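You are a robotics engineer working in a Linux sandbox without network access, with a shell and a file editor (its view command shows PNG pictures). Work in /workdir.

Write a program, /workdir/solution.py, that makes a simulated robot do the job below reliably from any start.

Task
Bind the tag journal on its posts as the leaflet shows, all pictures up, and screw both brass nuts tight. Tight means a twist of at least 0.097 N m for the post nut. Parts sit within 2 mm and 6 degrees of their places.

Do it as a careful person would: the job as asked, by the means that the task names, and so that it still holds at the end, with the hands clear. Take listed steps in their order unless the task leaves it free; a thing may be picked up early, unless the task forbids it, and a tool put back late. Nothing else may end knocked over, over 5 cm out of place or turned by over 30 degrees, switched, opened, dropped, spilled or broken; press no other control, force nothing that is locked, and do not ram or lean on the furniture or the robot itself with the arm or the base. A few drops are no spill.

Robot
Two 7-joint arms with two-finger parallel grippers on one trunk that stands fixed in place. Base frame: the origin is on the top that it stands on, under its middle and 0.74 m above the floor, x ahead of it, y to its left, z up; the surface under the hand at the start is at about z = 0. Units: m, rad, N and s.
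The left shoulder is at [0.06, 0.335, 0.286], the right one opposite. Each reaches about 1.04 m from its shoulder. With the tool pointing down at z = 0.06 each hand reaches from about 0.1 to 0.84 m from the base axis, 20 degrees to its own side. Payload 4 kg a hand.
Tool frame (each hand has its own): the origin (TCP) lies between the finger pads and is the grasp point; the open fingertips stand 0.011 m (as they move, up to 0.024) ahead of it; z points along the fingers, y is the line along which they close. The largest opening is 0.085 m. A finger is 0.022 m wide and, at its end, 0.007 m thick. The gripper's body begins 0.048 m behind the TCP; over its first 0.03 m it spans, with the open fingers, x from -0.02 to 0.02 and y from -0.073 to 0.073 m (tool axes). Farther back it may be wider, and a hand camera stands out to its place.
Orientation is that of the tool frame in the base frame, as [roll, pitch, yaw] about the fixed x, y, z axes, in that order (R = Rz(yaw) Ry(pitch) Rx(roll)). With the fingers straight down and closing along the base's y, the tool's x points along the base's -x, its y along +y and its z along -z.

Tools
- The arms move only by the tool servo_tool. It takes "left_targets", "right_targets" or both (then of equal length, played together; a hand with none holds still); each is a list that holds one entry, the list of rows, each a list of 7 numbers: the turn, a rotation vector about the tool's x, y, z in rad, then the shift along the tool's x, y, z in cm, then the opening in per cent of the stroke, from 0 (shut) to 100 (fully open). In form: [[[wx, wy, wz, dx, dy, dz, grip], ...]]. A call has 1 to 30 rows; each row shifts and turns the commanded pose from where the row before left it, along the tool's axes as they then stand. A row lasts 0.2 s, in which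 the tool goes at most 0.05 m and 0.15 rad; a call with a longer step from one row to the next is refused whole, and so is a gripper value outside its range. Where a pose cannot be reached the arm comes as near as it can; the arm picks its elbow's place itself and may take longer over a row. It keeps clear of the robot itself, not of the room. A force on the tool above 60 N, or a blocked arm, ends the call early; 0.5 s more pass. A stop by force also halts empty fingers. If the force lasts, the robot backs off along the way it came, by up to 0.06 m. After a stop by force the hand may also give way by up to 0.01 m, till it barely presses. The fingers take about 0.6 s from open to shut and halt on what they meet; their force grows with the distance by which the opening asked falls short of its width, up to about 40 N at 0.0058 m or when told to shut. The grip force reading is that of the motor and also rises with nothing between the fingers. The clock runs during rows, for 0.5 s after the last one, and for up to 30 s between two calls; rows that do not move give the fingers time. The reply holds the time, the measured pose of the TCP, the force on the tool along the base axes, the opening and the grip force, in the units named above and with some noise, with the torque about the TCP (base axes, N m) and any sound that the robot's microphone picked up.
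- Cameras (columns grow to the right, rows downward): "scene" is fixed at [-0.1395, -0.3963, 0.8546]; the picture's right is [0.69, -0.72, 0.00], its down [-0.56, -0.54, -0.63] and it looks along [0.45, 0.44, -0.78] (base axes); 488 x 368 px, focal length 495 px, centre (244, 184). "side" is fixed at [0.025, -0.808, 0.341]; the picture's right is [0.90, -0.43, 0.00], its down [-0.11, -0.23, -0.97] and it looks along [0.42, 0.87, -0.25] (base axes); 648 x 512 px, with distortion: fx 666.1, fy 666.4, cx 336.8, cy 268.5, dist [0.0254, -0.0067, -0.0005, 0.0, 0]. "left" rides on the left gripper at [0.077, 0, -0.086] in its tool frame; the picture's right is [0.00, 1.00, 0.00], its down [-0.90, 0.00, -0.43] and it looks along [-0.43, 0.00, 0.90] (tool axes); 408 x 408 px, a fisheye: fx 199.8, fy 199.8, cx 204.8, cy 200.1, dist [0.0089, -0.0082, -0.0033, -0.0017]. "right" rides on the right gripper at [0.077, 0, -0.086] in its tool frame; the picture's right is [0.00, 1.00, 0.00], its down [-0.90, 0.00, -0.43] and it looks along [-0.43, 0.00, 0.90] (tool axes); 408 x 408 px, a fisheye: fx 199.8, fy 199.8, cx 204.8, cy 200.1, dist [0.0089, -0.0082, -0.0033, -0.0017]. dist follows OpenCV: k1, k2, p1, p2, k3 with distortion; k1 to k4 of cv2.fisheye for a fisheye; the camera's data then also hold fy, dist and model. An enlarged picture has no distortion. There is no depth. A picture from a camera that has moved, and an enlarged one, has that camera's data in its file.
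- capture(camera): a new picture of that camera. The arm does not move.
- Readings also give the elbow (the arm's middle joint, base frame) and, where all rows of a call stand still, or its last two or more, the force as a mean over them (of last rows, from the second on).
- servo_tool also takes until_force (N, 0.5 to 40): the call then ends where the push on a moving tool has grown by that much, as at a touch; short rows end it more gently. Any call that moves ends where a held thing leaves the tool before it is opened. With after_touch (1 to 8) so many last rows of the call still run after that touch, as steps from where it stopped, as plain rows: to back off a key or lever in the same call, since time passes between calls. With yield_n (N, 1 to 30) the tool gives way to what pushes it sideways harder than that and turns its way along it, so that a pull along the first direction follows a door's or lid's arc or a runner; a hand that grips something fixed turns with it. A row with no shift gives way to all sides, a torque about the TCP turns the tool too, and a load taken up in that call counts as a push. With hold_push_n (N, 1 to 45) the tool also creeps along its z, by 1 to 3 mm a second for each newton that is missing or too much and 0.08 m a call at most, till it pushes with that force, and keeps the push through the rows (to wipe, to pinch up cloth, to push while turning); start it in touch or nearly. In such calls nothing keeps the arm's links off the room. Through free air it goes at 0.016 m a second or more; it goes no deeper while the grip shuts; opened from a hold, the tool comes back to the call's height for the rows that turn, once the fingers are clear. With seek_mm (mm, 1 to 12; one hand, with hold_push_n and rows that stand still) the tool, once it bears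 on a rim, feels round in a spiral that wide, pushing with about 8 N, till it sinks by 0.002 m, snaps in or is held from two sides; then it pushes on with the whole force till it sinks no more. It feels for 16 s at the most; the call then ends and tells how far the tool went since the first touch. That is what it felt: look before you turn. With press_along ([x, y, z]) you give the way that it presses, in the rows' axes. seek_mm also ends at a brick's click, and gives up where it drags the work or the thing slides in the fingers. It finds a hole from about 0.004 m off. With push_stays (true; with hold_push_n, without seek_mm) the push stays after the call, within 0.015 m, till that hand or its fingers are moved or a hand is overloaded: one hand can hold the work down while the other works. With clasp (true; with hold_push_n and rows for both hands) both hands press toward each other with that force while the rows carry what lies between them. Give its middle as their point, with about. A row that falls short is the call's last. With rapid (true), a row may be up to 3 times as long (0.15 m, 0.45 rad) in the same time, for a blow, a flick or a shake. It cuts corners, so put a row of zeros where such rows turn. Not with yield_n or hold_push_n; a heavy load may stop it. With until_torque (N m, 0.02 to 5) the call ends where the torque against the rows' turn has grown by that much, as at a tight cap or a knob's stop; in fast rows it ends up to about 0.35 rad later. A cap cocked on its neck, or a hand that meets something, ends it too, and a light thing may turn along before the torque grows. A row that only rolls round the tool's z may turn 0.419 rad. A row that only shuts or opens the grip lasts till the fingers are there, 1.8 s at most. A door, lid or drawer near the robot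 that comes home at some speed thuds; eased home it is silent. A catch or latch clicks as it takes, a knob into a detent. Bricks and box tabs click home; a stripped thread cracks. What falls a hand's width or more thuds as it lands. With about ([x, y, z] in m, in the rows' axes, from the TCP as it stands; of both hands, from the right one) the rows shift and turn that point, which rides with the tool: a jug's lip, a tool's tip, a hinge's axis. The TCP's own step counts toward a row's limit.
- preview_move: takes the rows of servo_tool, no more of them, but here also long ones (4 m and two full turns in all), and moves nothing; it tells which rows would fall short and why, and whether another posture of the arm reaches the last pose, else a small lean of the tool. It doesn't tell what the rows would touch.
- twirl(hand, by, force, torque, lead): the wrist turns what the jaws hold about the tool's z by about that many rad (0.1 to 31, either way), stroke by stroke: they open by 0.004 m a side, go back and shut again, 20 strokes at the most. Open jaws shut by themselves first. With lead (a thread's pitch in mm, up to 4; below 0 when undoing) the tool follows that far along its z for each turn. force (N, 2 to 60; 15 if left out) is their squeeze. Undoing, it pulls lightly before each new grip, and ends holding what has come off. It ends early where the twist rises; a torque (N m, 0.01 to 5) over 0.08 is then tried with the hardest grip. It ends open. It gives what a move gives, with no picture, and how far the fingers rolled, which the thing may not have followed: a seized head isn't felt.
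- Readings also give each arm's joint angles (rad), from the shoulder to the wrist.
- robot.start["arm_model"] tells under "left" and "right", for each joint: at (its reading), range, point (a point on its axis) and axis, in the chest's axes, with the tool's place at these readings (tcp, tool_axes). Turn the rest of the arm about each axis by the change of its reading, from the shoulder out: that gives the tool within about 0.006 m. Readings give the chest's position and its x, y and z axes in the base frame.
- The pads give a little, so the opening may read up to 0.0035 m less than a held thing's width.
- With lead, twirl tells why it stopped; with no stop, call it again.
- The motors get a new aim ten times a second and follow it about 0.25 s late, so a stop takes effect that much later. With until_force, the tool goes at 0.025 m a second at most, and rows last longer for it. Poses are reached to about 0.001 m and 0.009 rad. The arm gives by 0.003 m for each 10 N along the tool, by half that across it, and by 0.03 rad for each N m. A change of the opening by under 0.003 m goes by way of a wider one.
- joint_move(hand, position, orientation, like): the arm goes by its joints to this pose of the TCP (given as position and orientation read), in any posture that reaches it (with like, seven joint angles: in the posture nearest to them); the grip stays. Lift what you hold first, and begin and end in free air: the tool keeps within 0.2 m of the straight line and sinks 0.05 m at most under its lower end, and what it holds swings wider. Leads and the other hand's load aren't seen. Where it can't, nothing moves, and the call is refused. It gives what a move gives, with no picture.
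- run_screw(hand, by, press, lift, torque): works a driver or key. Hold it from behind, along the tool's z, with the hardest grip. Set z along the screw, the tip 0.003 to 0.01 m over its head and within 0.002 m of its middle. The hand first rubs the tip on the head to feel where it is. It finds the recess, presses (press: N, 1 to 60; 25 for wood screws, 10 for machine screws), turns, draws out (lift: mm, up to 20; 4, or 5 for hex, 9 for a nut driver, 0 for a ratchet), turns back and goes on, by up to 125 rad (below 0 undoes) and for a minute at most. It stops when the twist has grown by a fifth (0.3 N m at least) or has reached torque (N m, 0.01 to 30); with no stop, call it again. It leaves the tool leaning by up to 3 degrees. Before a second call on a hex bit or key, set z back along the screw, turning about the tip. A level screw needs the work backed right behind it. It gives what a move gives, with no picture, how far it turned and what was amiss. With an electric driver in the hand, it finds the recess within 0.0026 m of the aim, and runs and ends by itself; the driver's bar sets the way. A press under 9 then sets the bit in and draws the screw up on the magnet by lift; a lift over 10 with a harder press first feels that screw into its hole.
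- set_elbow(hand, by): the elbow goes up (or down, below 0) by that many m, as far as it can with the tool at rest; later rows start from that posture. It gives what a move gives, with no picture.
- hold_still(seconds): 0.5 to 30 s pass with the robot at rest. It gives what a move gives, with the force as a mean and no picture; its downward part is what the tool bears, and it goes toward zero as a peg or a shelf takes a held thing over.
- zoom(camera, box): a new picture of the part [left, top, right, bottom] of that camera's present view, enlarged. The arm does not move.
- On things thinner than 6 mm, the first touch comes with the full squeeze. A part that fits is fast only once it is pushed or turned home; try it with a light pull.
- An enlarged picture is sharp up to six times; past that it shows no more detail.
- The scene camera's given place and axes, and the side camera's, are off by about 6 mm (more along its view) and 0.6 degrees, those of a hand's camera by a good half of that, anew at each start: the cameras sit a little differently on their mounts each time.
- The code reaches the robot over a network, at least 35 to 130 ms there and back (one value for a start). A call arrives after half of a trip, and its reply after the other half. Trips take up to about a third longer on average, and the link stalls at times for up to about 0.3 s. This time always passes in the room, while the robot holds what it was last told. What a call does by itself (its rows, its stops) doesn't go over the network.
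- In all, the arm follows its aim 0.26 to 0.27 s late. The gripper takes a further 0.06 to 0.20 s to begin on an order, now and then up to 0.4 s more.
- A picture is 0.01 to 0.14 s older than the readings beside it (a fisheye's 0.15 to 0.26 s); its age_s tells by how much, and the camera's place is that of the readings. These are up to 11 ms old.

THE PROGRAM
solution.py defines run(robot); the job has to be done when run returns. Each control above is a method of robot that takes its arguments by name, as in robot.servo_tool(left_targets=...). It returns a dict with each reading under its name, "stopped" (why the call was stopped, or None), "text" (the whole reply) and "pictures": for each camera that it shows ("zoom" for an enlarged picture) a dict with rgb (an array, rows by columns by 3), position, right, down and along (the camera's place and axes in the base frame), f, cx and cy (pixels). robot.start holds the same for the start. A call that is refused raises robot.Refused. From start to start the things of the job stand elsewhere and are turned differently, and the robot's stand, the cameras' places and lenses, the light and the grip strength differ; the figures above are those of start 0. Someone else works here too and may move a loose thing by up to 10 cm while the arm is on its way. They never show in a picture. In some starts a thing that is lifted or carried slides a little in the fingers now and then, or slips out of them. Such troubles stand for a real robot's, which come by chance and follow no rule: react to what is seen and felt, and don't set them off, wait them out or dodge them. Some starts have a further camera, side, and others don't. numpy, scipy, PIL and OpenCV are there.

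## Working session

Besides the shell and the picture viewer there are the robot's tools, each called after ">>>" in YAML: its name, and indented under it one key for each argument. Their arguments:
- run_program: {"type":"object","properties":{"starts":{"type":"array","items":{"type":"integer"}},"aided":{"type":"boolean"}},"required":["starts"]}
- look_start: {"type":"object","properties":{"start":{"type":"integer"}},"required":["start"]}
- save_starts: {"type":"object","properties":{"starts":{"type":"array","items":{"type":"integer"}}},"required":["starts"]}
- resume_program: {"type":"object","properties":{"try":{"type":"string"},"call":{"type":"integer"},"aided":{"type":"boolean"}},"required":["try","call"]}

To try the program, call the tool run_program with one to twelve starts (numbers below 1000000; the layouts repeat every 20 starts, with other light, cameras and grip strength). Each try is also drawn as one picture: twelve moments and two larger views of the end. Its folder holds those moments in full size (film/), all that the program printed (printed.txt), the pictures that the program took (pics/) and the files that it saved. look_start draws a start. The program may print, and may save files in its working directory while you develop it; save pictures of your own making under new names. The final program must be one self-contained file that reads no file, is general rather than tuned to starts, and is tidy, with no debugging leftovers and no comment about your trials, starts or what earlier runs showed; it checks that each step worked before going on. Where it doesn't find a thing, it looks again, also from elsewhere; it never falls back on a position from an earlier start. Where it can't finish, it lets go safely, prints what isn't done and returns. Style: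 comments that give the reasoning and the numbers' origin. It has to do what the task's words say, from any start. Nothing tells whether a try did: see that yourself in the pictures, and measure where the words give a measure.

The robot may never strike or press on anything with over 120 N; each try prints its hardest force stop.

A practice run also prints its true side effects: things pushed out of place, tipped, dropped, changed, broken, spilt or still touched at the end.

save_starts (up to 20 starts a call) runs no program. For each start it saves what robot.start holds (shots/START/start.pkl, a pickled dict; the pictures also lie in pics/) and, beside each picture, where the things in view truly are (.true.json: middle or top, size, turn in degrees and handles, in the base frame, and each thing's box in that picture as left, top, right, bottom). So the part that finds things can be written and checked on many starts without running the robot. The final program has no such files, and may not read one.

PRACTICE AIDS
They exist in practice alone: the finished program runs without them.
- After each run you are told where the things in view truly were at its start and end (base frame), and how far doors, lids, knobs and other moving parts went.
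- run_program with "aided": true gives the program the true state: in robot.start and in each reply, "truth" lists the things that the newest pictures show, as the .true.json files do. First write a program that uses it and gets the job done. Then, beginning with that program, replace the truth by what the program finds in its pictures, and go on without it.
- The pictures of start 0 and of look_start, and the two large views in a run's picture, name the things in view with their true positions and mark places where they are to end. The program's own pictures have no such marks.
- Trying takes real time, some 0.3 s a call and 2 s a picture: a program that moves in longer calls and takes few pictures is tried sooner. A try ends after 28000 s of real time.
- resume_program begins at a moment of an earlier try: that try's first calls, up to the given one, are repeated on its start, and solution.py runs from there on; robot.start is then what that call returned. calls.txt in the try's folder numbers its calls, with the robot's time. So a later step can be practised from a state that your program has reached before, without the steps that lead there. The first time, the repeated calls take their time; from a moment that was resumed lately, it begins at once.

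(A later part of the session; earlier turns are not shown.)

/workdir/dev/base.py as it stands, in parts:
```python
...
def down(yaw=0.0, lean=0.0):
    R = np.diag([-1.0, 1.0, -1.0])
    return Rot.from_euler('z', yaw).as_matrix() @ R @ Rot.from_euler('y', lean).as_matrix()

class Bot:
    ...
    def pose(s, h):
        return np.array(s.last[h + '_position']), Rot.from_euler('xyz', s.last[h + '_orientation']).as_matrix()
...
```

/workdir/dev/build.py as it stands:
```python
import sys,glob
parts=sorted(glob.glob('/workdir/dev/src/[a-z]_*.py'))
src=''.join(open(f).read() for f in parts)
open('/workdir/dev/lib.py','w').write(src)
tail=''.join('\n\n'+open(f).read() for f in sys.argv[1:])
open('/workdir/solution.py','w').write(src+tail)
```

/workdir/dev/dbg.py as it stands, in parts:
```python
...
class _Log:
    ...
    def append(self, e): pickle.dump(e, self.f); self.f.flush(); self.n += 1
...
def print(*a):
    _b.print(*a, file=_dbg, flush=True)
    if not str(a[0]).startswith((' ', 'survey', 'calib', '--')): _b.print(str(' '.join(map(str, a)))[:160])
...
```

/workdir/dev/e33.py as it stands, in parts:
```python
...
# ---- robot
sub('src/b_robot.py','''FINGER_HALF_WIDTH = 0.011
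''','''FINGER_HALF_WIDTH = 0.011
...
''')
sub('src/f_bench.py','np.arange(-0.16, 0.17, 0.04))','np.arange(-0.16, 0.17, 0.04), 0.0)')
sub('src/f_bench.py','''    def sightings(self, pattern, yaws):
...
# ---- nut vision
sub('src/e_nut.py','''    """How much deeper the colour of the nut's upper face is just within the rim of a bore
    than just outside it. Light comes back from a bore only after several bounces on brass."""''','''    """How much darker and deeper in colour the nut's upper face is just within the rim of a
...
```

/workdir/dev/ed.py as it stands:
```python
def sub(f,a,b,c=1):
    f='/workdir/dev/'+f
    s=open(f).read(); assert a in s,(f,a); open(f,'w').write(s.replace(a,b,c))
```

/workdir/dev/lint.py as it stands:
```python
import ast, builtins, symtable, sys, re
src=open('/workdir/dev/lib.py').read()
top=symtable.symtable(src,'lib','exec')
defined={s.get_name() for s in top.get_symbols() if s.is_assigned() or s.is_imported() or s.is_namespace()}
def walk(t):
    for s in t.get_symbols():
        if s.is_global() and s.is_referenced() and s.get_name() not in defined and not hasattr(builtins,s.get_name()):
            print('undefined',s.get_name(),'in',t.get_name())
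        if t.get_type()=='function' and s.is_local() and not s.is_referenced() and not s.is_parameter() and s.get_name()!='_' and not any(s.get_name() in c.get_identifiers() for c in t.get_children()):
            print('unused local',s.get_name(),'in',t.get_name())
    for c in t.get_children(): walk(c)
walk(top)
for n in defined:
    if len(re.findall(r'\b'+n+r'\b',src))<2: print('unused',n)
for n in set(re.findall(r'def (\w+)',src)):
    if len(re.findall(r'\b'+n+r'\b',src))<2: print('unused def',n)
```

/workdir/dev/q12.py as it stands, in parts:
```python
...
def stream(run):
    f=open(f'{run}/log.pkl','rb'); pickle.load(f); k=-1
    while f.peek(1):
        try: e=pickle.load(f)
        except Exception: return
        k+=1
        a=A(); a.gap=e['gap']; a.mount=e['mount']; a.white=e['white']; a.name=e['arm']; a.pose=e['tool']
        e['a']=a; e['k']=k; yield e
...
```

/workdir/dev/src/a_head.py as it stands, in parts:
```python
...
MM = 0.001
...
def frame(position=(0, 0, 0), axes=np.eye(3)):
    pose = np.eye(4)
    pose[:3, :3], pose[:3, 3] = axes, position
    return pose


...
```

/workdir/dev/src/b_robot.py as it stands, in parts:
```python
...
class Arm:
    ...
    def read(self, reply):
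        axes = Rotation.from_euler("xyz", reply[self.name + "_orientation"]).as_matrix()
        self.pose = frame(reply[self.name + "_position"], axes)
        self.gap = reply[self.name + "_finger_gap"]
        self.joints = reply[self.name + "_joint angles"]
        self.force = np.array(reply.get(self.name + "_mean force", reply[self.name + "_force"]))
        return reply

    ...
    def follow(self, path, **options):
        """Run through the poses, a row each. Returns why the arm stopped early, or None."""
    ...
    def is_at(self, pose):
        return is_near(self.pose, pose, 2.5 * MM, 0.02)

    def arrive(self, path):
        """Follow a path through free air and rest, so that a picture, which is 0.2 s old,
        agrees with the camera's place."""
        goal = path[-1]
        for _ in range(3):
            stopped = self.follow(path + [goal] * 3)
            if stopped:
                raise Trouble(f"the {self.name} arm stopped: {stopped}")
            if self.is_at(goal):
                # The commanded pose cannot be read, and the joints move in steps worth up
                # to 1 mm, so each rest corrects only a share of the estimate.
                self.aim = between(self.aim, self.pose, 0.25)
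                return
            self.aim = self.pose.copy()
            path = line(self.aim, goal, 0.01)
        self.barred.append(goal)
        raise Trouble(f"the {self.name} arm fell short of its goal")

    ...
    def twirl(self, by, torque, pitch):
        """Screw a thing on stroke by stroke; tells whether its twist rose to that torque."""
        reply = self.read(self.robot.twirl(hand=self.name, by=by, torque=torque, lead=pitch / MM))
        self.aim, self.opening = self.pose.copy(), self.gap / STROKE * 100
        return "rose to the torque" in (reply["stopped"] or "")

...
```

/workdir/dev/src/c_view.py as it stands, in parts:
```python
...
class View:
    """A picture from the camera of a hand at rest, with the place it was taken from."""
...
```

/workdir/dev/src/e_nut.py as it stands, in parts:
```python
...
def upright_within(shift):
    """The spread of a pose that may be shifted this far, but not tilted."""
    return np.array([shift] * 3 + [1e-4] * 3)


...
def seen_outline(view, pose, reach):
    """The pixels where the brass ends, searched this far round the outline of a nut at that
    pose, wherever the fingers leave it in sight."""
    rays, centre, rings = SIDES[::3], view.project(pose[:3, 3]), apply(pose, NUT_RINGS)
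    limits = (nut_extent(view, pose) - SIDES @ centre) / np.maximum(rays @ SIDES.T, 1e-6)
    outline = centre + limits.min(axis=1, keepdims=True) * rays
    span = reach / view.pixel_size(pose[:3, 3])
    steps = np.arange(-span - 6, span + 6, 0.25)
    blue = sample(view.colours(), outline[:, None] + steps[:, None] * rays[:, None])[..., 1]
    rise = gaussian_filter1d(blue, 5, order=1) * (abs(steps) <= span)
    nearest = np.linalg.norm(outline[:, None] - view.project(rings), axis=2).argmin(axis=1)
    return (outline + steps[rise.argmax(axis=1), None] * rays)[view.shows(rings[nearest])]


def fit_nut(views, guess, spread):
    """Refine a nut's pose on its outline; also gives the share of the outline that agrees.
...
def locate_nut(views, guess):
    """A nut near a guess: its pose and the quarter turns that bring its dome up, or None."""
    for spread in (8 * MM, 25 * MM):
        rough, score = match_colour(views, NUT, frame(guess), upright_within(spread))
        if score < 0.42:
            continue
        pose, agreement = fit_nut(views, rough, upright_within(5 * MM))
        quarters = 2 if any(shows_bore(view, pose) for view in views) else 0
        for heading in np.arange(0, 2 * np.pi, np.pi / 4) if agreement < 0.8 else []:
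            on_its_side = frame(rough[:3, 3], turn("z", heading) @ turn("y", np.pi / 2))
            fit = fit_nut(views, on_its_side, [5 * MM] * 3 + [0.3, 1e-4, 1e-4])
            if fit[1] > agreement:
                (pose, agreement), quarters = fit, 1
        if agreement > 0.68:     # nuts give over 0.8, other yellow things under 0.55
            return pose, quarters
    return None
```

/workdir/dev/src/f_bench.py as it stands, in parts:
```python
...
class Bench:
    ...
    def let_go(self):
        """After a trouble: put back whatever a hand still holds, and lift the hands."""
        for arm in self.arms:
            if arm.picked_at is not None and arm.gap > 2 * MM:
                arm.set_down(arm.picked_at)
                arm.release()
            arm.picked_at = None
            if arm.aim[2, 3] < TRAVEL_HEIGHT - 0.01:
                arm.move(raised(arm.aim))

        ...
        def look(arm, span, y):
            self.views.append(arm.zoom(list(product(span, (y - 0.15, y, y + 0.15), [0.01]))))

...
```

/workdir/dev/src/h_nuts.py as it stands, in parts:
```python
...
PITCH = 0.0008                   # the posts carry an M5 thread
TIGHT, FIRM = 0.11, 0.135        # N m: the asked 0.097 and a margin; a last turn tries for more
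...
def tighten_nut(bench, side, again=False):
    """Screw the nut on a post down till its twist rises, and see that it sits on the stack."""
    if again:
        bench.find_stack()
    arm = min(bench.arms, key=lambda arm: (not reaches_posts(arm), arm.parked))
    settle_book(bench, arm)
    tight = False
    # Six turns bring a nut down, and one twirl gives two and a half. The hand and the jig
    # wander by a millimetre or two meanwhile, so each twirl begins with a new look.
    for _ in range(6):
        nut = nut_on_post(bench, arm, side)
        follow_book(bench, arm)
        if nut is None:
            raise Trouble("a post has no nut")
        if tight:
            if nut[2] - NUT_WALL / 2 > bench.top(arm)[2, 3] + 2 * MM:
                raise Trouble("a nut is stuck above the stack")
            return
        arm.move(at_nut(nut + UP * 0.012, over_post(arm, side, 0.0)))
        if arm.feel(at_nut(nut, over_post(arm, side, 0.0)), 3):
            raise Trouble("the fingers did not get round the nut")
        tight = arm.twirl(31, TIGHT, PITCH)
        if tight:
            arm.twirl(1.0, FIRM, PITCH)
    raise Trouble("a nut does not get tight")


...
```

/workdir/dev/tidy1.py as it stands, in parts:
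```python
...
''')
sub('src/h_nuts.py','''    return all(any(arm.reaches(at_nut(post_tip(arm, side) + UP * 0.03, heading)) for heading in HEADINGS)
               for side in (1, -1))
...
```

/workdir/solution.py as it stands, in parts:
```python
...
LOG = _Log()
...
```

```bash
cd /workdir/dev; cp -r src src_bak_039; grep -h "twirl 31" ../runs/039_start133/debug.txt | cut -c1-170 | head -3; cat > /tmp/e.py <<'EOF'
from ed import sub
sub('src/e_nut.py', '''    rise = gaussian_filter1d(blue, 5, order=1) * (abs(steps) <= span)
''', '''    # Groove and bore are deeper in colour than plain brass (-0.7); their rims are no outline.
    rise = gaussian_filter1d(np.maximum(blue, -0.7), 5, order=1) * (abs(steps) <= span)
''')
sub('src/e_nut.py', '''        if agreement > 0.68:     # nuts give over 0.8, other yellow things under 0.55
''', '''        # Nuts agree by 0.8 and score 0.9 as a rule, posts and cleats at most 0.69 and 0.6.
        if agreement + score / 2 > 1:
''')
sub('src/b_robot.py', '''    def arrive(self, path):
''', '''    def take_stock(self):
        """A call that is broken off leaves arm and fingers anywhere: rest and read them anew."""
        self.follow([self.aim] * 3)
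        if not self.is_at(self.aim):
            self.aim = self.pose.copy()

    def arrive(self, path):
''')
sub('src/f_bench.py', '''        for arm in self.arms:
            if arm.picked_at is not None and''', '''        for arm in self.arms:
            if not arm.parked:
                arm.take_stock()
            if arm.picked_at is not None and''')
sub('src/h_nuts.py', '''    # Six turns bring a nut down, and one twirl gives two and a half. The hand and the jig
    # wander by a millimetre or two meanwhile, so each twirl begins with a new look.
    for _ in range(6):
''', '''    # Six turns bring a nut down. The hand and the jig wander by a millimetre or two as it
    # turns, so each twirl gives just ten strokes, a turn and a quarter, and begins with a look.
    for _ in range(10):
''')
sub('src/h_nuts.py', 'arm.twirl(31, TIGHT, PITCH)', 'arm.twirl(7.8, TIGHT, PITCH)')
EOF
PYTHONPATH=. python3 /tmp/e.py && python3 build.py && awk 'length>100 {print FILENAME":"FNR}' src/*.py; python3 lint.py | head -20
cat > q17.py <<'EOF'
from q12 import *
import re
D={'heldnut':[],'postnut':[]}
for run in sorted(glob.glob('../runs/03[89]_start*'))[int(sys.argv[1])::4]:
    ks={int(m[2]):m[1] for m in re.finditer(r'  (heldnut|postnut)#(\d+) ',open(run+'/debug.txt').read())}; prev=None
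    for e in stream(run):
        k=e['k']; V=None
        if ks.get(k)=='heldnut': V=[e]; s=MM; n='heldnut'
        elif ks.get(k-1)=='postnut': V=[prev,e]; s=3*MM; n='postnut'
        if V:
            p,q=fit_nut([View(x['lens'],x['a']) for x in V],frame(e['guess']),upright_within(s)); D[n].append((e['q'],q,*((p-e['pose'])[:3,3]*1e3)))
        prev=e
for n,d in D.items():
    d=np.array(d); g=d[:,0]>.48; print(n,g.sum(),'old',np.percentile(d[g,0],[0,10,50]).round(2),'new',np.percentile(d[g,1],[0,10,50]).round(2),'mean shift',d[g,2:].mean(0).round(2),'max',abs(d[g,2:]).max(0).round(2),'absent',d[~g,1].round(2))
EOF
export OMP_NUM_THREADS=1 OPENBLAS_NUM_THREADS=1; (timeout 200 python3 q17.py 0 & timeout 200 python3 q17.py 3; wait)
```

```text
    twirl 31 0.11 -> False [314.4, 140.4, 92.5] |fingers rolled: 16.057|strokes: 6
    twirl 31 0.11 -> True [314.4, 140.1, 90.6] |fingers rolled: 4.73|strokes: 4|stopped: the twist at the wrist rose to the torque asked for
    twirl 31 0.11 -> False [278.2, 142.7, 91.7] |fingers rolled: 16.93|strokes: 6
unused local in_lane in travel
unused local xs in sides
unused local ys in sides
unused local reach in calibrate
unused local pose in errors
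undefined self in top
undefined arm in top
undefined count in top
unused local shafts in find_posts
unused local end in find_posts
unused local axis in start_nut
unused run
unused def run
unused def __post_init__
heldnut 12 old [0.81 0.87 0.91] new [0.8  0.87 0.9 ] mean shift [0.01 0.01 0.03] max [0.09 0.09 0.11] absent []
postnut 63 old [0.57 0.63 0.74] new [0.53 0.59 0.7 ] mean shift [ 0.02 -0.02 -0.08] max [0.29 0.44 0.88] absent [0.29 0.27 0.31 0.3 ]
heldnut 11 old [0.79 0.83 0.88] new [0.83 0.87 0.9 ] mean shift [0.01 0.02 0.02] max [0.16 0.12 0.19] absent []
postnut 59 old [0.52 0.68 0.75] new [0.56 0.63 0.71] mean shift [ 0.    0.03 -0.11] max [0.28 0.26 0.66] absent [0.33 0.28 0.31 0.29 0.27 0.36 0.24 0.31 0.26 0.39 0.24]
```

```bash
cd /workdir/dev; grep -n -A3 "Six turns" src/h_nuts.py; grep -n "agreement > 0.48" src/h_nuts.py; grep -c "LOG" ../solution.py; ls ../runs | tail -2
```

```text
252:    # Six turns bring a nut down. The hand and the jig wander by a millimetre or two as it
253-    # turns, so each twirl gives just ten strokes, a turn and a quarter, and begins with a look.
254-    for _ in range(10):
255-        nut = nut_on_post(bench, arm, side)
208:    there = distance(nut, expected) < 6 * MM and score > 0.3 and agreement > 0.48
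0
039_start148
039_start154
```

```bash
cd /workdir/dev; cat > /tmp/e.py <<'EOF'
from ed import sub
sub('src/h_nuts.py', '''    # turns, so each twirl gives just ten strokes, a turn and a quarter, and begins with a look.
''', '''    # turns, so each twirl gives just three strokes, a turn and a quarter, and begins with a look.
''')
sub('src/h_nuts.py', 'agreement > 0.48', 'agreement > 0.45')
EOF
PYTHONPATH=. python3 /tmp/e.py && python3 build.py && awk 'length>100 {print FILENAME":"FNR}' ../solution.py; python3 -c "
import ast,re
s=open('/workdir/solution.py').read(); t=ast.parse(s)
names=[n.name for n in ast.walk(t) if isinstance(n,(ast.FunctionDef,ast.ClassDef))]+[x.id for n in t.body if isinstance(n,ast.Assign) for g in n.targets for x in ast.walk(g) if isinstance(x,ast.Name)]
print('once only:',[n for n in names if len(re.findall(r'\b'+n+r'\b',s))<2]); print(len(s.splitlines()),'lines')
"; grep -nE "open\(|pickle|truth|print\(" ../solution.py; grep -niE "(#|\"\"\").*\b(trials?|starts|runs?|tries|practice|earlier|tested)\b" ../solution.py; cd /workdir && timeout 60 python3 -c "import solution; print('import ok')"; rm -rf /workdir/__pycache__; cp solution.py dev/final_040.py
```

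```text
once only: ['run', '__post_init__']
1642 lines
1617:                print(f"Trouble ({name}): {trouble}")
1638:        print(f"The hands could not be taken clear: {trouble}")
1640:        print("Not done: " + "; ".join(undone))
1642:        print("The journal is bound and both nuts are tight.")
160:        self.aim = self.pose.copy()  # the commanded pose, from which the next row starts
198:        """Run through the poses, a row each. Returns why the arm stopped early, or None."""
1323:TIGHT, FIRM = 0.11, 0.135        # N m: the asked 0.097 and a margin; a last turn tries for more
import ok
```

```bash
cd /workdir; wc -l solution.py; cmp solution.py dev/final_040.py && echo same; python3 -c "import ast;ast.parse(open('solution.py').read());print('ok')"; ls runs | tail -5
```

```text
1642 solution.py
same
ok
039_start140
039_start142
039_start144
039_start148
039_start154
```

>>> run_program:
  starts: [161,162,164,167,168,170,173,174,177,179]
  aided: false

```text
start 161: the program ran to its end; ended at 1458 s after 483 calls; force stops 0; side effects: none; picture: runs/040_start161/film.png
truly, at the start (base frame, m): page block middle [0.22, 0.302, 0.019], turned -89.0 degrees; spacer strip middle [0.22, -0.068, 0.018], turned -90.0 degrees; page block middle [0.342, 0.448, 0.019], turned -89.0 degrees; spacer strip middle [0.22, -0.114, 0.018], turned -90.0 degrees; page block middle [0.218, 0.446, 0.019], turned -89.0 degrees; spacer strip middle [0.22, -0.16, 0.018], turned -90.0 degrees; page block middle [0.344, 0.304, 0.019], turned -89.0 degrees; spacer strip middle [0.22, -0.206, 0.018], turned -90.0 degrees; front cover middle [0.342, -0.115, 0.018], turned -90.0 degrees; leather strip middle [0.22, -0.252, 0.018], turned -90.0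 degrees; post nut middle [0.139, -0.038, 0.007], turned 65.0 degrees; post nut middle [0.391, -0.269, 0.015], turned -173.0 degrees; leaflet middle [0.535, 0.108, 0.133], turned -89.0 degrees; back cover middle [0.245, 0.095, 0.048], turned -90.0 degrees; page board middle [0.281, 0.375, 0.008], turned -89.0 degrees; spacer board middle [0.28, -0.16, 0.008], turned -90.0 degrees
truly, at the end (base frame, m): page block middle [0.245, 0.092, 0.032], turned -90.0 degrees; spacer strip middle [0.245, 0.142, 0.041], turned -90.0 degrees; page block middle [0.245, 0.092, 0.039], turned -90.0 degrees; spacer strip middle [0.245, 0.142, 0.034], turned -90.0 degrees; page block middle [0.245, 0.092, 0.046], turned -90.0 degrees; spacer strip middle [0.245, 0.142, 0.048], turned -90.0 degrees; page block middle [0.245, 0.092, 0.053], turned -90.0 degrees; spacer strip middle [0.245, 0.142, 0.055], turned -90.0 degrees; front cover middle [0.245, 0.096, 0.058], turned -90.0 degrees; leather strip middle [0.245, 0.142, 0.061], turned -90.0 degrees; post nut middle [0.227, 0.142, 0.069], turned 104.0 degrees; post nut middle [0.264, 0.142, 0.069], turned -17.0 degrees; page board middle [0.281, 0.375, 0.008], turned -89.0 degrees; fabric ink pot middle [0.6, -0.665, 0.028], turned -100.0 degrees
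The journal is bound and both nuts are tight.

start 162: the program ran to its end; ended at 1602 s after 546 calls; force stops 0; side effects: none; picture: runs/040_start162/film.png
truly, at the start (base frame, m): page block middle [0.215, 0.242, 0.019], turned -92.0 degrees; spacer strip middle [0.221, -0.101, 0.018], turned -88.0 degrees; page block middle [0.342, 0.382, 0.019], turned -92.0 degrees; spacer strip middle [0.222, -0.147, 0.018], turned -88.0 degrees; page block middle [0.219, 0.386, 0.019], turned -92.0 degrees; spacer strip middle [0.224, -0.193, 0.018], turned -88.0 degrees; page block middle [0.339, 0.238, 0.019], turned -92.0 degrees; spacer strip middle [0.225, -0.239, 0.018], turned -88.0 degrees; front cover middle [0.344, -0.145, 0.018], turned -88.0 degrees; leather strip middle [0.226, -0.285, 0.018], turned -88.0 degrees; post nut middle [0.553, -0.282, 0.007], turned -144.0 degrees; post nut middle [0.332, -0.237, 0.015], turned 56.0 degrees; leaflet middle [0.559, 0.024, 0.133], turned -90.0 degrees; spacer board middle [0.284, -0.191, 0.008], turned -88.0 degrees; page board middle [0.279, 0.312, 0.008], turned -92.0 degrees; back cover middle [0.245, 0.045, 0.048], turned -90.0 degrees
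truly, at the end (base frame, m): page block middle [0.246, 0.042, 0.032], turned -90.0 degrees; spacer strip middle [0.245, 0.092, 0.034], turned -90.0 degrees; page block middle [0.245, 0.042, 0.039], turned -90.0 degrees; spacer strip middle [0.245, 0.092, 0.041], turned -90.0 degrees; page block middle [0.245, 0.042, 0.046], turned -90.0 degrees; spacer strip middle [0.245, 0.092, 0.048], turned -90.0 degrees; page block middle [0.245, 0.042, 0.053], turned -90.0 degrees; spacer strip middle [0.245, 0.092, 0.055], turned -90.0 degrees; front cover middle [0.245, 0.046, 0.058], turned -90.0 degrees; leather strip middle [0.245, 0.092, 0.061], turned -90.0 degrees; post nut middle [0.264, 0.092, 0.069], turned 47.0 degrees; post nut middle [0.227, 0.092, 0.069], turned -127.0 degrees; page board middle [0.279, 0.312, 0.008], turned -92.0 degrees; fabric ink pot middle [0.6, -0.715, 0.028], turned -100.0 degrees
Trouble (screw on the second nut): the left arm stopped: stopped in row 9 (left hand): the held thing left the tool; the commanded pose is now the measured one
The journal is bound and both nuts are tight.

start 164: the program ran to its end; ended at 1533 s after 523 calls; force stops 0; side effects: none; picture: runs/040_start164/film.png
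truly, at the start (base frame, m): page block middle [0.26, 0.157, 0.019], turned -88.0 degrees; spacer strip middle [0.268, -0.176, 0.018], turned -90.0 degrees; page block middle [0.38, 0.306, 0.019], turned -88.0 degrees; spacer strip middle [0.268, -0.222, 0.018], turned -90.0 degrees; page block middle [0.256, 0.301, 0.019], turned -88.0 degrees; spacer strip middle [0.268, -0.268, 0.018], turned -90.0 degrees; page block middle [0.384, 0.162, 0.019], turned -88.0 degrees; spacer strip middle [0.268, -0.314, 0.018], turned -90.0 degrees; front cover middle [0.39, -0.223, 0.018], turned -90.0 degrees; leather strip middle [0.268, -0.36, 0.018], turned -90.0 degrees; post nut middle [0.199, -0.359, 0.015], turned -2.0 degrees; post nut middle [0.38, -0.114, 0.007], turned -72.0 degrees; leaflet middle [0.601, 0.077, 0.133], turned -87.0 degrees; spacer board middle [0.328, -0.268, 0.008], turned -90.0 degrees; back cover middle [0.295, -0.005, 0.048], turned -90.0 degrees; binding jig middle [0.295, -0.005, 0.014], turned -90.0 degrees
truly, at the end (base frame, m): page block middle [0.296, -0.009, 0.032], turned -92.0 degrees; spacer strip middle [0.298, 0.041, 0.034], turned -92.0 degrees; page block middle [0.296, -0.009, 0.039], turned -92.0 degrees; spacer strip middle [0.297, 0.04, 0.041], turned -91.0 degrees; page block middle [0.297, -0.009, 0.046], turned -91.0 degrees; spacer strip middle [0.297, 0.041, 0.055], turned -91.0 degrees; page block middle [0.297, -0.009, 0.053], turned -91.0 degrees; spacer strip middle [0.297, 0.04, 0.048], turned -91.0 degrees; front cover middle [0.297, -0.005, 0.058], turned -91.0 degrees; leather strip middle [0.297, 0.041, 0.061], turned -92.0 degrees; post nut middle [0.279, 0.041, 0.069], turned -4.0 degrees; post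 nut middle [0.316, 0.04, 0.069], turned -135.0 degrees; spacer board middle [0.328, -0.268, 0.008], turned -90.0 degrees; page board middle [0.32, 0.232, 0.008], turned -88.0 degrees
The journal is bound and both nuts are tight.

start 167: the program ran to its end; ended at 1376 s after 460 calls; force stops 0; side effects: none; picture: runs/040_start167/film.png
truly, at the start (base frame, m): page block middle [0.222, 0.261, 0.019], turned -90.0 degrees; spacer strip middle [0.217, -0.044, 0.018], turned -91.0 degrees; page block middle [0.346, 0.404, 0.019], turned -90.0 degrees; spacer strip middle [0.216, -0.09, 0.018], turned -91.0 degrees; page block middle [0.223, 0.405, 0.019], turned -90.0 degrees; spacer strip middle [0.216, -0.136, 0.018], turned -91.0 degrees; page block middle [0.346, 0.26, 0.019], turned -90.0 degrees; spacer strip middle [0.215, -0.182, 0.018], turned -91.0 degrees; front cover middle [0.338, -0.092, 0.018], turned -91.0 degrees; leather strip middle [0.215, -0.228, 0.018], turned -91.0 degrees; post nut middle [0.136, 0.036, 0.007], turned 117.0 degrees; post nut middle [0.389, -0.035, 0.015], turned 90.0 degrees; leaflet middle [0.554, 0.126, 0.133], turned -91.0 degrees; spacer board middle [0.276, -0.137, 0.008], turned -91.0 degrees; page board middle [0.284, 0.333, 0.008], turned -90.0 degrees; back cover middle [0.245, 0.095, 0.048], turned -90.0 degrees
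truly, at the end (base frame, m): page block middle [0.245, 0.092, 0.032], turned -89.0 degrees; spacer strip middle [0.244, 0.141, 0.055], turned -90.0 degrees; page block middle [0.245, 0.092, 0.039], turned -89.0 degrees; spacer strip middle [0.244, 0.141, 0.048], turned -89.0 degrees; page block middle [0.245, 0.092, 0.046], turned -89.0 degrees; spacer strip middle [0.244, 0.141, 0.041], turned -89.0 degrees; page block middle [0.245, 0.092, 0.053], turned -90.0 degrees; spacer strip middle [0.244, 0.141, 0.034], turned -89.0 degrees; front cover middle [0.245, 0.095, 0.058], turned -90.0 degrees; leather strip middle [0.245, 0.141, 0.061], turned -90.0 degrees; post nut middle [0.226, 0.141, 0.069], turned -166.0 degrees; post nut middle [0.263, 0.141, 0.069], turned 163.0 degrees; page board middle [0.284, 0.333, 0.008], turned -90.0 degrees; fabric ink pot middle [0.6, -0.665, 0.028], turned -100.0 degrees
The journal is bound and both nuts are tight.

start 168: the program ran to its end; ended at 1832 s after 653 calls; force stops 0; side effects: none; picture: runs/040_start168/film.png
truly, at the start (base frame, m): page block middle [0.266, 0.175, 0.019], turned -89.0 degrees; spacer strip middle [0.27, -0.168, 0.018], turned -90.0 degrees; page block middle [0.389, 0.32, 0.019], turned -89.0 degrees; spacer strip middle [0.27, -0.214, 0.018], turned -90.0 degrees; page block middle [0.265, 0.319, 0.019], turned -89.0 degrees; spacer strip middle [0.27, -0.26, 0.018], turned -90.0 degrees; page block middle [0.39, 0.176, 0.019], turned -89.0 degrees; spacer strip middle [0.27, -0.306, 0.018], turned -90.0 degrees; front cover middle [0.392, -0.215, 0.018], turned -90.0 degrees; leather strip middle [0.27, -0.352, 0.018], turned -90.0 degrees; post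 nut middle [0.49, -0.392, 0.007], turned 138.0 degrees; post nut middle [0.318, -0.469, 0.01], turned -34.0 degrees; leaflet middle [0.594, 0.054, 0.133], turned -89.0 degrees; back cover middle [0.295, -0.005, 0.048], turned -90.0 degrees; binding jig middle [0.295, -0.005, 0.014], turned -90.0 degrees; spacer board middle [0.33, -0.26, 0.008], turned -90.0 degrees
truly, at the end (base frame, m): page block middle [0.292, -0.009, 0.032], turned -89.0 degrees; spacer strip middle [0.291, 0.04, 0.034], turned -89.0 degrees; page block middle [0.292, -0.009, 0.039], turned -89.0 degrees; spacer strip middle [0.291, 0.04, 0.041], turned -89.0 degrees; page block middle [0.292, -0.009, 0.046], turned -89.0 degrees; spacer strip middle [0.292, 0.04, 0.048], turned -89.0 degrees; page block middle [0.292, -0.009, 0.053], turned -89.0 degrees; spacer strip middle [0.292, 0.04, 0.055], turned -89.0 degrees; front cover middle [0.292, -0.006, 0.058], turned -89.0 degrees; leather strip middle [0.292, 0.041, 0.061], turned -89.0 degrees; post nut middle [0.273, 0.04, 0.069], turned 125.0 degrees; post nut middle [0.31, 0.041, 0.069], turned 119.0 degrees; spacer board middle [0.33, -0.26, 0.008], turned -90.0 degrees; page board middle [0.327, 0.248, 0.008], turned -89.0 degrees
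Trouble (screw on the second nut): no loose nut was found within reach
Trouble (screw on the second nut): the fingers missed
The journal is bound and both nuts are tight.

start 170: the program ran to its end; ended at 1478 s after 488 calls; force stops 0; side effects: none; picture: runs/040_start170/film.png
truly, at the start (base frame, m): page block middle [0.217, 0.247, 0.019], turned -85.0 degrees; spacer strip middle [0.22, -0.118, 0.018], turned -90.0 degrees; page block middle [0.329, 0.401, 0.019], turned -85.0 degrees; spacer strip middle [0.22, -0.164, 0.018], turned -90.0 degrees; page block middle [0.205, 0.391, 0.019], turned -85.0 degrees; spacer strip middle [0.22, -0.21, 0.018], turned -90.0 degrees; page block middle [0.341, 0.258, 0.019], turned -85.0 degrees; spacer strip middle [0.22, -0.256, 0.018], turned -90.0 degrees; front cover middle [0.342, -0.165, 0.018], turned -90.0 degrees; leather strip middle [0.22, -0.302, 0.018], turned -90.0 degrees; post nut middle [0.123, -0.222, 0.007], turned 148.0 degrees; post nut middle [0.204, -0.065, 0.007], turned -18.0 degrees; leaflet middle [0.548, 0.003, 0.133], turned -92.0 degrees; spacer board middle [0.28, -0.21, 0.008], turned -90.0 degrees; back cover middle [0.245, 0.045, 0.048], turned -90.0 degrees; page board middle [0.273, 0.325, 0.008], turned -85.0 degrees
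truly, at the end (base frame, m): page block middle [0.245, 0.044, 0.032], turned -91.0 degrees; spacer strip middle [0.246, 0.094, 0.034], turned -91.0 degrees; page block middle [0.245, 0.044, 0.039], turned -91.0 degrees; spacer strip middle [0.246, 0.093, 0.041], turned -91.0 degrees; page block middle [0.245, 0.044, 0.046], turned -91.0 degrees; spacer strip middle [0.246, 0.093, 0.048], turned -91.0 degrees; page block middle [0.245, 0.044, 0.053], turned -91.0 degrees; spacer strip middle [0.246, 0.094, 0.055], turned -91.0 degrees; front cover middle [0.245, 0.048, 0.058], turned -91.0 degrees; leather strip middle [0.246, 0.093, 0.061], turned -91.0 degrees; post nut middle [0.265, 0.093, 0.069], turned -177.0 degrees; post nut middle [0.228, 0.094, 0.069], turned 110.0 degrees; page board middle [0.273, 0.325, 0.008], turned -85.0 degrees; spacer board middle [0.28, -0.21, 0.008], turned -90.0 degrees; fabric ink pot middle [0.6, -0.715, 0.028], turned -100.0 degrees
The journal is bound and both nuts are tight.

start 173: the program ran to its end; ended at 1355 s after 460 calls; force stops 0; side effects: none; picture: runs/040_start173/film.png
truly, at the start (base frame, m): page block middle [0.269, 0.263, 0.019], turned -91.0 degrees; spacer strip middle [0.27, -0.068, 0.018], turned -90.0 degrees; page block middle [0.396, 0.405, 0.019], turned -91.0 degrees; spacer strip middle [0.27, -0.114, 0.018], turned -90.0 degrees; page block middle [0.272, 0.407, 0.019], turned -91.0 degrees; spacer strip middle [0.27, -0.16, 0.018], turned -90.0 degrees; page block middle [0.393, 0.261, 0.019], turned -91.0 degrees; spacer strip middle [0.27, -0.206, 0.018], turned -90.0 degrees; front cover middle [0.392, -0.115, 0.018], turned -90.0 degrees; leather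 strip middle [0.27, -0.252, 0.018], turned -90.0 degrees; post nut middle [0.388, 0.03, 0.007], turned 77.0 degrees; post nut middle [0.205, -0.248, 0.015], turned -110.0 degrees; page board middle [0.332, 0.334, 0.008], turned -91.0 degrees; spacer board middle [0.33, -0.16, 0.008], turned -90.0 degrees; back cover middle [0.295, 0.095, 0.048], turned -90.0 degrees; leaflet middle [0.595, 0.078, 0.133], turned -85.0 degrees
truly, at the end (base frame, m): page block middle [0.296, 0.092, 0.032], turned -89.0 degrees; spacer strip middle [0.295, 0.141, 0.041], turned -89.0 degrees; page block middle [0.296, 0.092, 0.039], turned -89.0 degrees; spacer strip middle [0.295, 0.141, 0.034], turned -89.0 degrees; page block middle [0.295, 0.092, 0.046], turned -89.0 degrees; spacer strip middle [0.295, 0.141, 0.048], turned -89.0 degrees; page block middle [0.295, 0.092, 0.053], turned -90.0 degrees; spacer strip middle [0.295, 0.141, 0.055], turned -90.0 degrees; front cover middle [0.295, 0.096, 0.058], turned -90.0 degrees; leather strip middle [0.295, 0.141, 0.061], turned -89.0 degrees; post nut middle [0.276, 0.141, 0.069], turned 50.0 degrees; post nut middle [0.313, 0.141, 0.069], turned 19.0 degrees; page board middle [0.332, 0.334, 0.008], turned -91.0 degrees
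The journal is bound and both nuts are tight.

start 174: the program ran to its end; ended at 2171 s after 773 calls; force stops 0; side effects: none; picture: runs/040_start174/film.png
truly, at the start (base frame, m): page block middle [0.27, 0.363, 0.019], turned -92.0 degrees; spacer strip middle [0.27, 0.032, 0.018], turned -90.0 degrees; page block middle [0.398, 0.503, 0.019], turned -92.0 degrees; spacer strip middle [0.27, -0.014, 0.018], turned -90.0 degrees; page block middle [0.274, 0.507, 0.019], turned -92.0 degrees; spacer strip middle [0.27, -0.06, 0.018], turned -90.0 degrees; page block middle [0.394, 0.359, 0.019], turned -92.0 degrees; spacer strip middle [0.27, -0.106, 0.018], turned -90.0 degrees; front cover middle [0.392, -0.015, 0.018], turned -90.0 degrees; leather strip middle [0.27, -0.152, 0.018], turned -90.0 degrees; post nut middle [0.215, -0.131, 0.015], turned 84.0 degrees; post nut middle [0.17, -0.184, 0.007], turned -22.0 degrees; page board middle [0.334, 0.433, 0.008], turned -92.0 degrees; back cover middle [0.295, 0.195, 0.048], turned -90.0 degrees; spacer board middle [0.33, -0.06, 0.008], turned -90.0 degrees; leaflet middle [0.592, 0.174, 0.133], turned -93.0 degrees
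truly, at the end (base frame, m): page block middle [0.3, 0.192, 0.032], turned -89.0 degrees; spacer strip middle [0.299, 0.242, 0.034], turned -89.0 degrees; page block middle [0.3, 0.192, 0.039], turned -89.0 degrees; spacer strip middle [0.299, 0.242, 0.055], turned -89.0 degrees; page block middle [0.3, 0.192, 0.046], turned -89.0 degrees; spacer strip middle [0.299, 0.242, 0.048], turned -89.0 degrees; page block middle [0.3, 0.192, 0.053], turned -89.0 degrees; spacer strip middle [0.299, 0.242, 0.041], turned -89.0 degrees; front cover middle [0.299, 0.196, 0.058], turned -89.0 degrees; leather strip middle [0.298, 0.242, 0.061], turned -89.0 degrees; post nut middle [0.28, 0.241, 0.069], turned 114.0 degrees; post nut middle [0.317, 0.242, 0.069], turned -160.0 degrees; page board middle [0.334, 0.433, 0.008], turned -92.0 degrees; fabric ink pot middle [0.65, -0.565, 0.028], turned -100.0 degrees; back cover middle [0.299, 0.196, 0.047], turned -89.0 degrees; binding jig middle [0.299, 0.196, 0.014], turned -89.0 degrees
Trouble (screw on the second nut): the fingers missed
Trouble (screw on the second nut): the left arm stopped: stopped in row 11 (left hand): the held thing left the tool; the commanded pose is now the measured one
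The journal is bound and both nuts are tight.

start 177: the program ran to its end; ended at 1717 s after 750 calls; force stops 0; side effects: none; picture: runs/040_start177/film.png
truly, at the start (base frame, m): page block middle [0.272, 0.168, 0.019], turned -86.0 degrees; spacer strip middle [0.27, -0.168, 0.018], turned -90.0 degrees; page block middle [0.387, 0.319, 0.019], turned -86.0 degrees; spacer strip middle [0.27, -0.214, 0.018], turned -90.0 degrees; page block middle [0.263, 0.311, 0.019], turned -86.0 degrees; spacer strip middle [0.27, -0.26, 0.018], turned -90.0 degrees; page block middle [0.396, 0.175, 0.019], turned -86.0 degrees; spacer strip middle [0.27, -0.306, 0.018], turned -90.0 degrees; front cover middle [0.392, -0.215, 0.018], turned -90.0 degrees; leather strip middle [0.27, -0.352, 0.018], turned -90.0 degrees; post nut middle [0.499, -0.27, 0.007], turned 109.0 degrees; post nut middle [0.453, 0.032, 0.007], turned -119.0 degrees; leaflet middle [0.613, 0.017, 0.133], turned -90.0 degrees; spacer board middle [0.33, -0.26, 0.008], turned -90.0 degrees; back cover middle [0.295, -0.005, 0.048], turned -90.0 degrees; binding jig middle [0.295, -0.005, 0.014], turned -90.0 degrees
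truly, at the end (base frame, m): page block middle [0.39, 0.06, 0.023], turned 29.0 degrees; spacer strip middle [0.348, 0.036, 0.037], turned 29.0 degrees; page block middle [0.393, 0.059, 0.029], turned 29.0 degrees; spacer strip middle [0.355, 0.036, 0.057], turned 29.0 degrees; page block middle [0.395, 0.059, 0.036], turned 29.0 degrees; spacer strip middle [0.351, 0.036, 0.043], turned 29.0 degrees; page block middle [0.396, 0.059, 0.043], turned 29.0 degrees; spacer strip middle [0.353, 0.036, 0.05], turned 28.0 degrees; front cover middle [0.395, 0.057, 0.048], turned 29.0 degrees; leather strip middle [0.357, 0.036, 0.063], turned 29.0 degrees; post nut middle [0.499, -0.27, 0.007], turned 109.0 degrees; post nut middle [0.351, 0.052, 0.075], turned -75.0 degrees; spacer board middle [0.33, -0.26, 0.008], turned -90.0 degrees; page board middle [0.329, 0.244, 0.008], turned -86.0 degrees
Trouble (step 6, the blue page block): the right arm stopped: stopped in row 9 (right hand): the held thing left the tool; the commanded pose is now the measured one
Trouble (screw on the first nut): the fingers missed
Trouble (screw on the first nut): the book is not seen in the jig
Trouble (screw on the first nut): the book is not seen in the jig
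Trouble (screw on the first nut): the book is not seen in the jig
Trouble (screw on the first nut): the book is not seen in the jig
Trouble (screw on the first nut): the book is not seen in the jig
Trouble (screw on the first nut): the book is not seen in the jig
Trouble (screw on the first nut): the book is not seen in the jig
Not done: screw on the first nut; screw on the second nut; tighten the first nut again

start 179: the program ran to its end; ended at 1626 s after 579 calls; force stops 0; side effects: none; picture: runs/040_start179/film.png
truly, at the start (base frame, m): page block middle [0.218, 0.359, 0.019], turned -91.0 degrees; spacer strip middle [0.22, 0.032, 0.018], turned -90.0 degrees; page block middle [0.345, 0.502, 0.019], turned -91.0 degrees; spacer strip middle [0.22, -0.014, 0.018], turned -90.0 degrees; page block middle [0.221, 0.503, 0.019], turned -91.0 degrees; spacer strip middle [0.22, -0.06, 0.018], turned -90.0 degrees; page block middle [0.342, 0.358, 0.019], turned -91.0 degrees; spacer strip middle [0.22, -0.106, 0.018], turned -90.0 degrees; front cover middle [0.342, -0.015, 0.018], turned -90.0 degrees; leather strip middle [0.22, -0.152, 0.018], turned -90.0 degrees; post nut middle [0.272, -0.08, 0.015], turned 159.0 degrees; post nut middle [0.207, -0.28, 0.01], turned 3.0 degrees; page board middle [0.281, 0.431, 0.008], turned -91.0 degrees; spacer board middle [0.28, -0.06, 0.008], turned -90.0 degrees; back cover middle [0.245, 0.195, 0.048], turned -90.0 degrees; leaflet middle [0.553, 0.276, 0.133], turned -88.0 degrees
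truly, at the end (base frame, m): page block middle [0.246, 0.19, 0.032], turned -90.0 degrees; spacer strip middle [0.246, 0.239, 0.041], turned -89.0 degrees; page block middle [0.246, 0.19, 0.039], turned -90.0 degrees; spacer strip middle [0.246, 0.239, 0.048], turned -89.0 degrees; page block middle [0.246, 0.19, 0.046], turned -89.0 degrees; spacer strip middle [0.246, 0.239, 0.055], turned -89.0 degrees; page block middle [0.247, 0.19, 0.053], turned -89.0 degrees; spacer strip middle [0.246, 0.239, 0.034], turned -90.0 degrees; front cover middle [0.246, 0.193, 0.058], turned -89.0 degrees; leather strip middle [0.247, 0.239, 0.061], turned -90.0 degrees; post nut middle [0.264, 0.239, 0.07], turned -94.0 degrees; post nut middle [0.227, 0.239, 0.07], turned -80.0 degrees; page board middle [0.281, 0.431, 0.008], turned -91.0 degrees; leaflet middle [0.553, 0.276, 0.133], turned -88.0 degrees; fabric ink pot middle [0.6, -0.565, 0.028], turned -100.0 degrees; printing block middle [0.58, -0.675, 0.013], turned -82.0 degrees
Trouble (step 10, the front cover): the right arm stopped: stopped in row 9 (right hand): the held thing left the tool; the commanded pose is now the measured one
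The journal is bound and both nuts are tight.
```

```bash
cd /workdir; cmp solution.py dev/final_040.py && echo same; cat runs/040_start177/printed.txt | cut -c1-220; ls runs/040_start177; wc -l runs/040_start177/calls.txt; ls runs/040_start177/pics | wc -l
```

```text
same
Trouble (step 6, the blue page block): the right arm stopped: stopped in row 9 (right hand): the held thing left the tool; the commanded pose is now the measured one
Trouble (screw on the first nut): the fingers missed
Trouble (screw on the first nut): the book is not seen in the jig
Trouble (screw on the first nut): the book is not seen in the jig
Trouble (screw on the first nut): the book is not seen in the jig
Trouble (screw on the first nut): the book is not seen in the jig
Trouble (screw on the first nut): the book is not seen in the jig
Trouble (screw on the first nut): the book is not seen in the jig
Trouble (screw on the first nut): the book is not seen in the jig
Not done: screw on the first nut; screw on the second nut; tighten the first nut again
calls.txt
film
film.png
pics
printed.txt
solution.py
750 runs/040_start177/calls.txt
550
```

View /workdir/runs/040_start177/film.png

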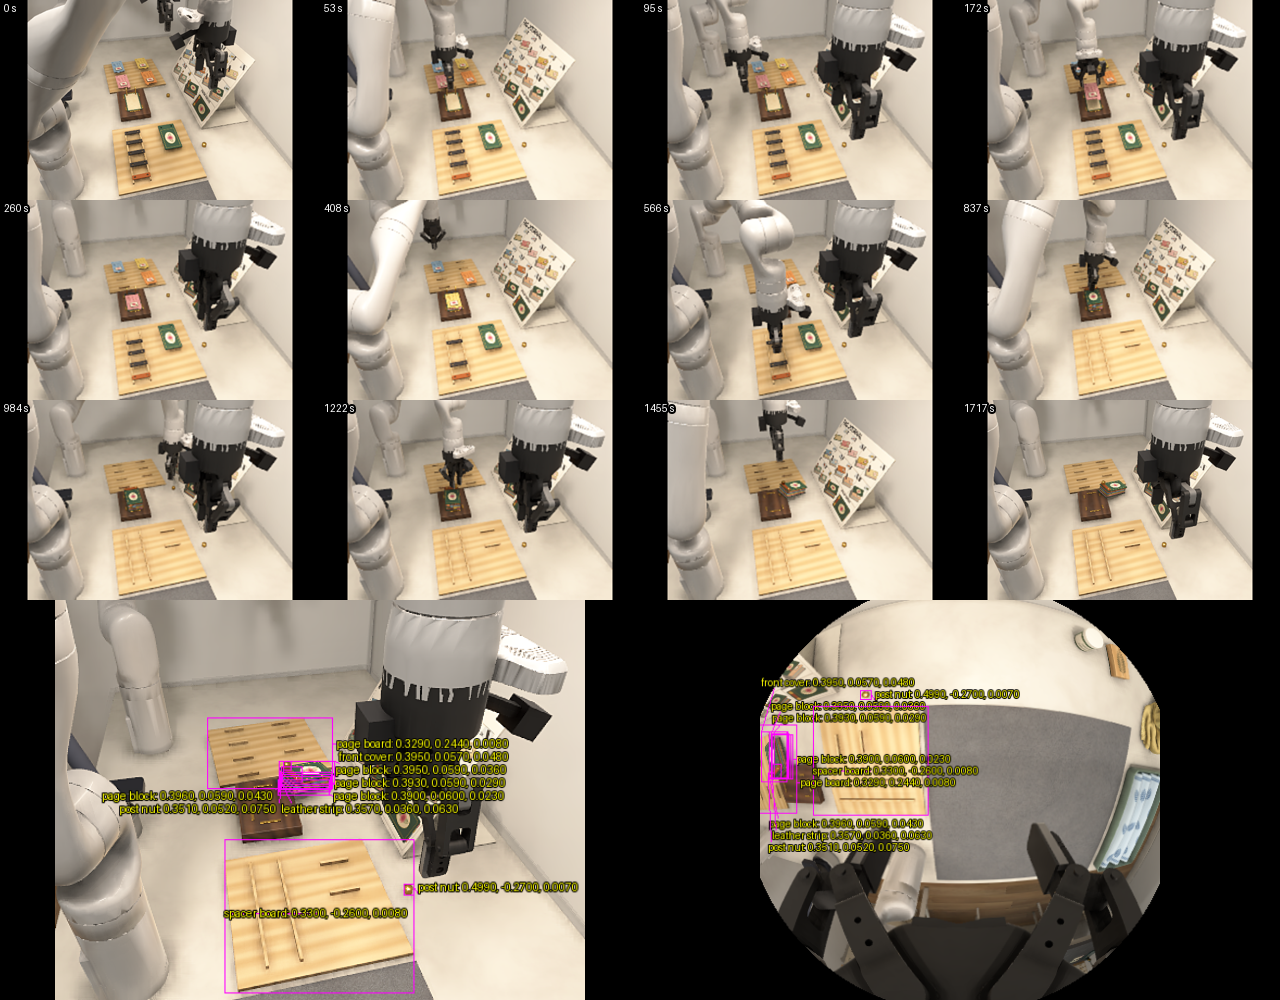

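```bash
cd /workdir; head -c 400 runs/040_start177/calls.txt; echo; echo ...; grep -n twirl runs/040_start177/calls.txt | cut -c1-260; echo; for s in 161 162 164 167 168 170 173 174 179; do echo "== $s"; grep twirl runs/040_start$s/calls.txt | cut -c1-170 | tail -4; done; ls runs/040_start161/film; ls runs/040_start161/pics | tail -6
timeout 60 python3 - <<'E'
from PIL import Image, ImageDraw
import glob
S=[161,162,164,167,168,170,173,174,179]
W=Image.new('RGB',(3*488,3*368))
for i,s in enumerate(S):
    f=sorted(glob.glob(f'runs/040_start{s}/film/*'))
    f=[x for x in f if x.endswith(('png','jpg'))]
    im=Image.open(f[-1]).convert('RGB').resize((488,368))
    ImageDraw.Draw(im).text((4,4),f'{s} {f[-1].split("/")[-1]}',fill=(255,0,0))
    W.paste(im,((i%3)*488,(i//3)*368))
W.save('dev/ends_040.png')
E
```

```text
1 2.6 s servo_tool
2 5.2 s servo_tool
3 11.8 s servo_tool
4 15.6 s servo_tool
5 18.9 s joint_move
6 25.5 s servo_tool
7 29.3 s servo_tool
8 35.9 s servo_tool
9 36.0 s zoom
10 39.2 s servo_tool
11 39.2 s zoom
12 42.2 s servo_tool
13 42.3 s zoom
14 47.6 s servo_tool
15 47.8 s zoom
16 52.6 s servo_tool
17 52.7 s zoom
18 56.4 s servo_tool
19 56.4 s zoom
20 60.5 s servo_tool
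21 60.5 s zoom
22 68.7 s se
...
497:497 1206.8 s twirl
506:506 1255.9 s twirl
515:515 1306.4 s twirl

== 161
456 1378.4 s twirl
457 1389.3 s twirl
474 1430.2 s twirl
475 1441.8 s twirl
== 162
520 1520.0 s twirl
521 1531.5 s twirl
538 1576.0 s twirl
539 1587.4 s twirl
== 164
497 1454.0 s twirl
498 1465.5 s twirl
515 1507.9 s twirl
516 1519.0 s twirl
== 167
433 1296.9 s twirl
434 1308.2 s twirl
450 1345.9 s twirl
451 1357.0 s twirl
== 168
625 1748.0 s twirl
626 1759.3 s twirl
643 1802.5 s twirl
644 1813.9 s twirl
== 170
462 1397.0 s twirl
463 1408.2 s twirl
480 1451.5 s twirl
481 1462.9 s twirl
== 173
433 1275.3 s twirl
434 1286.8 s twirl
451 1327.6 s twirl
452 1339.3 s twirl
== 174
747 2095.3 s twirl
748 2106.7 s twirl
765 2147.3 s twirl
766 2158.4 s twirl
== 179
552 1546.0 s twirl
553 1557.4 s twirl
569 1595.2 s twirl
570 1606.5 s twirl
00_0s.png
01_47s.png
02_105s.png
03_163s.png
04_228s.png
05_322s.png
06_504s.png
07_699s.png
08_881s.png
09_1035s.png
10_1296s.png
11_1458s.png
535_zoom.json
535_zoom.png
537_zoom.json
537_zoom.png
538_zoom.json
538_zoom.png
```

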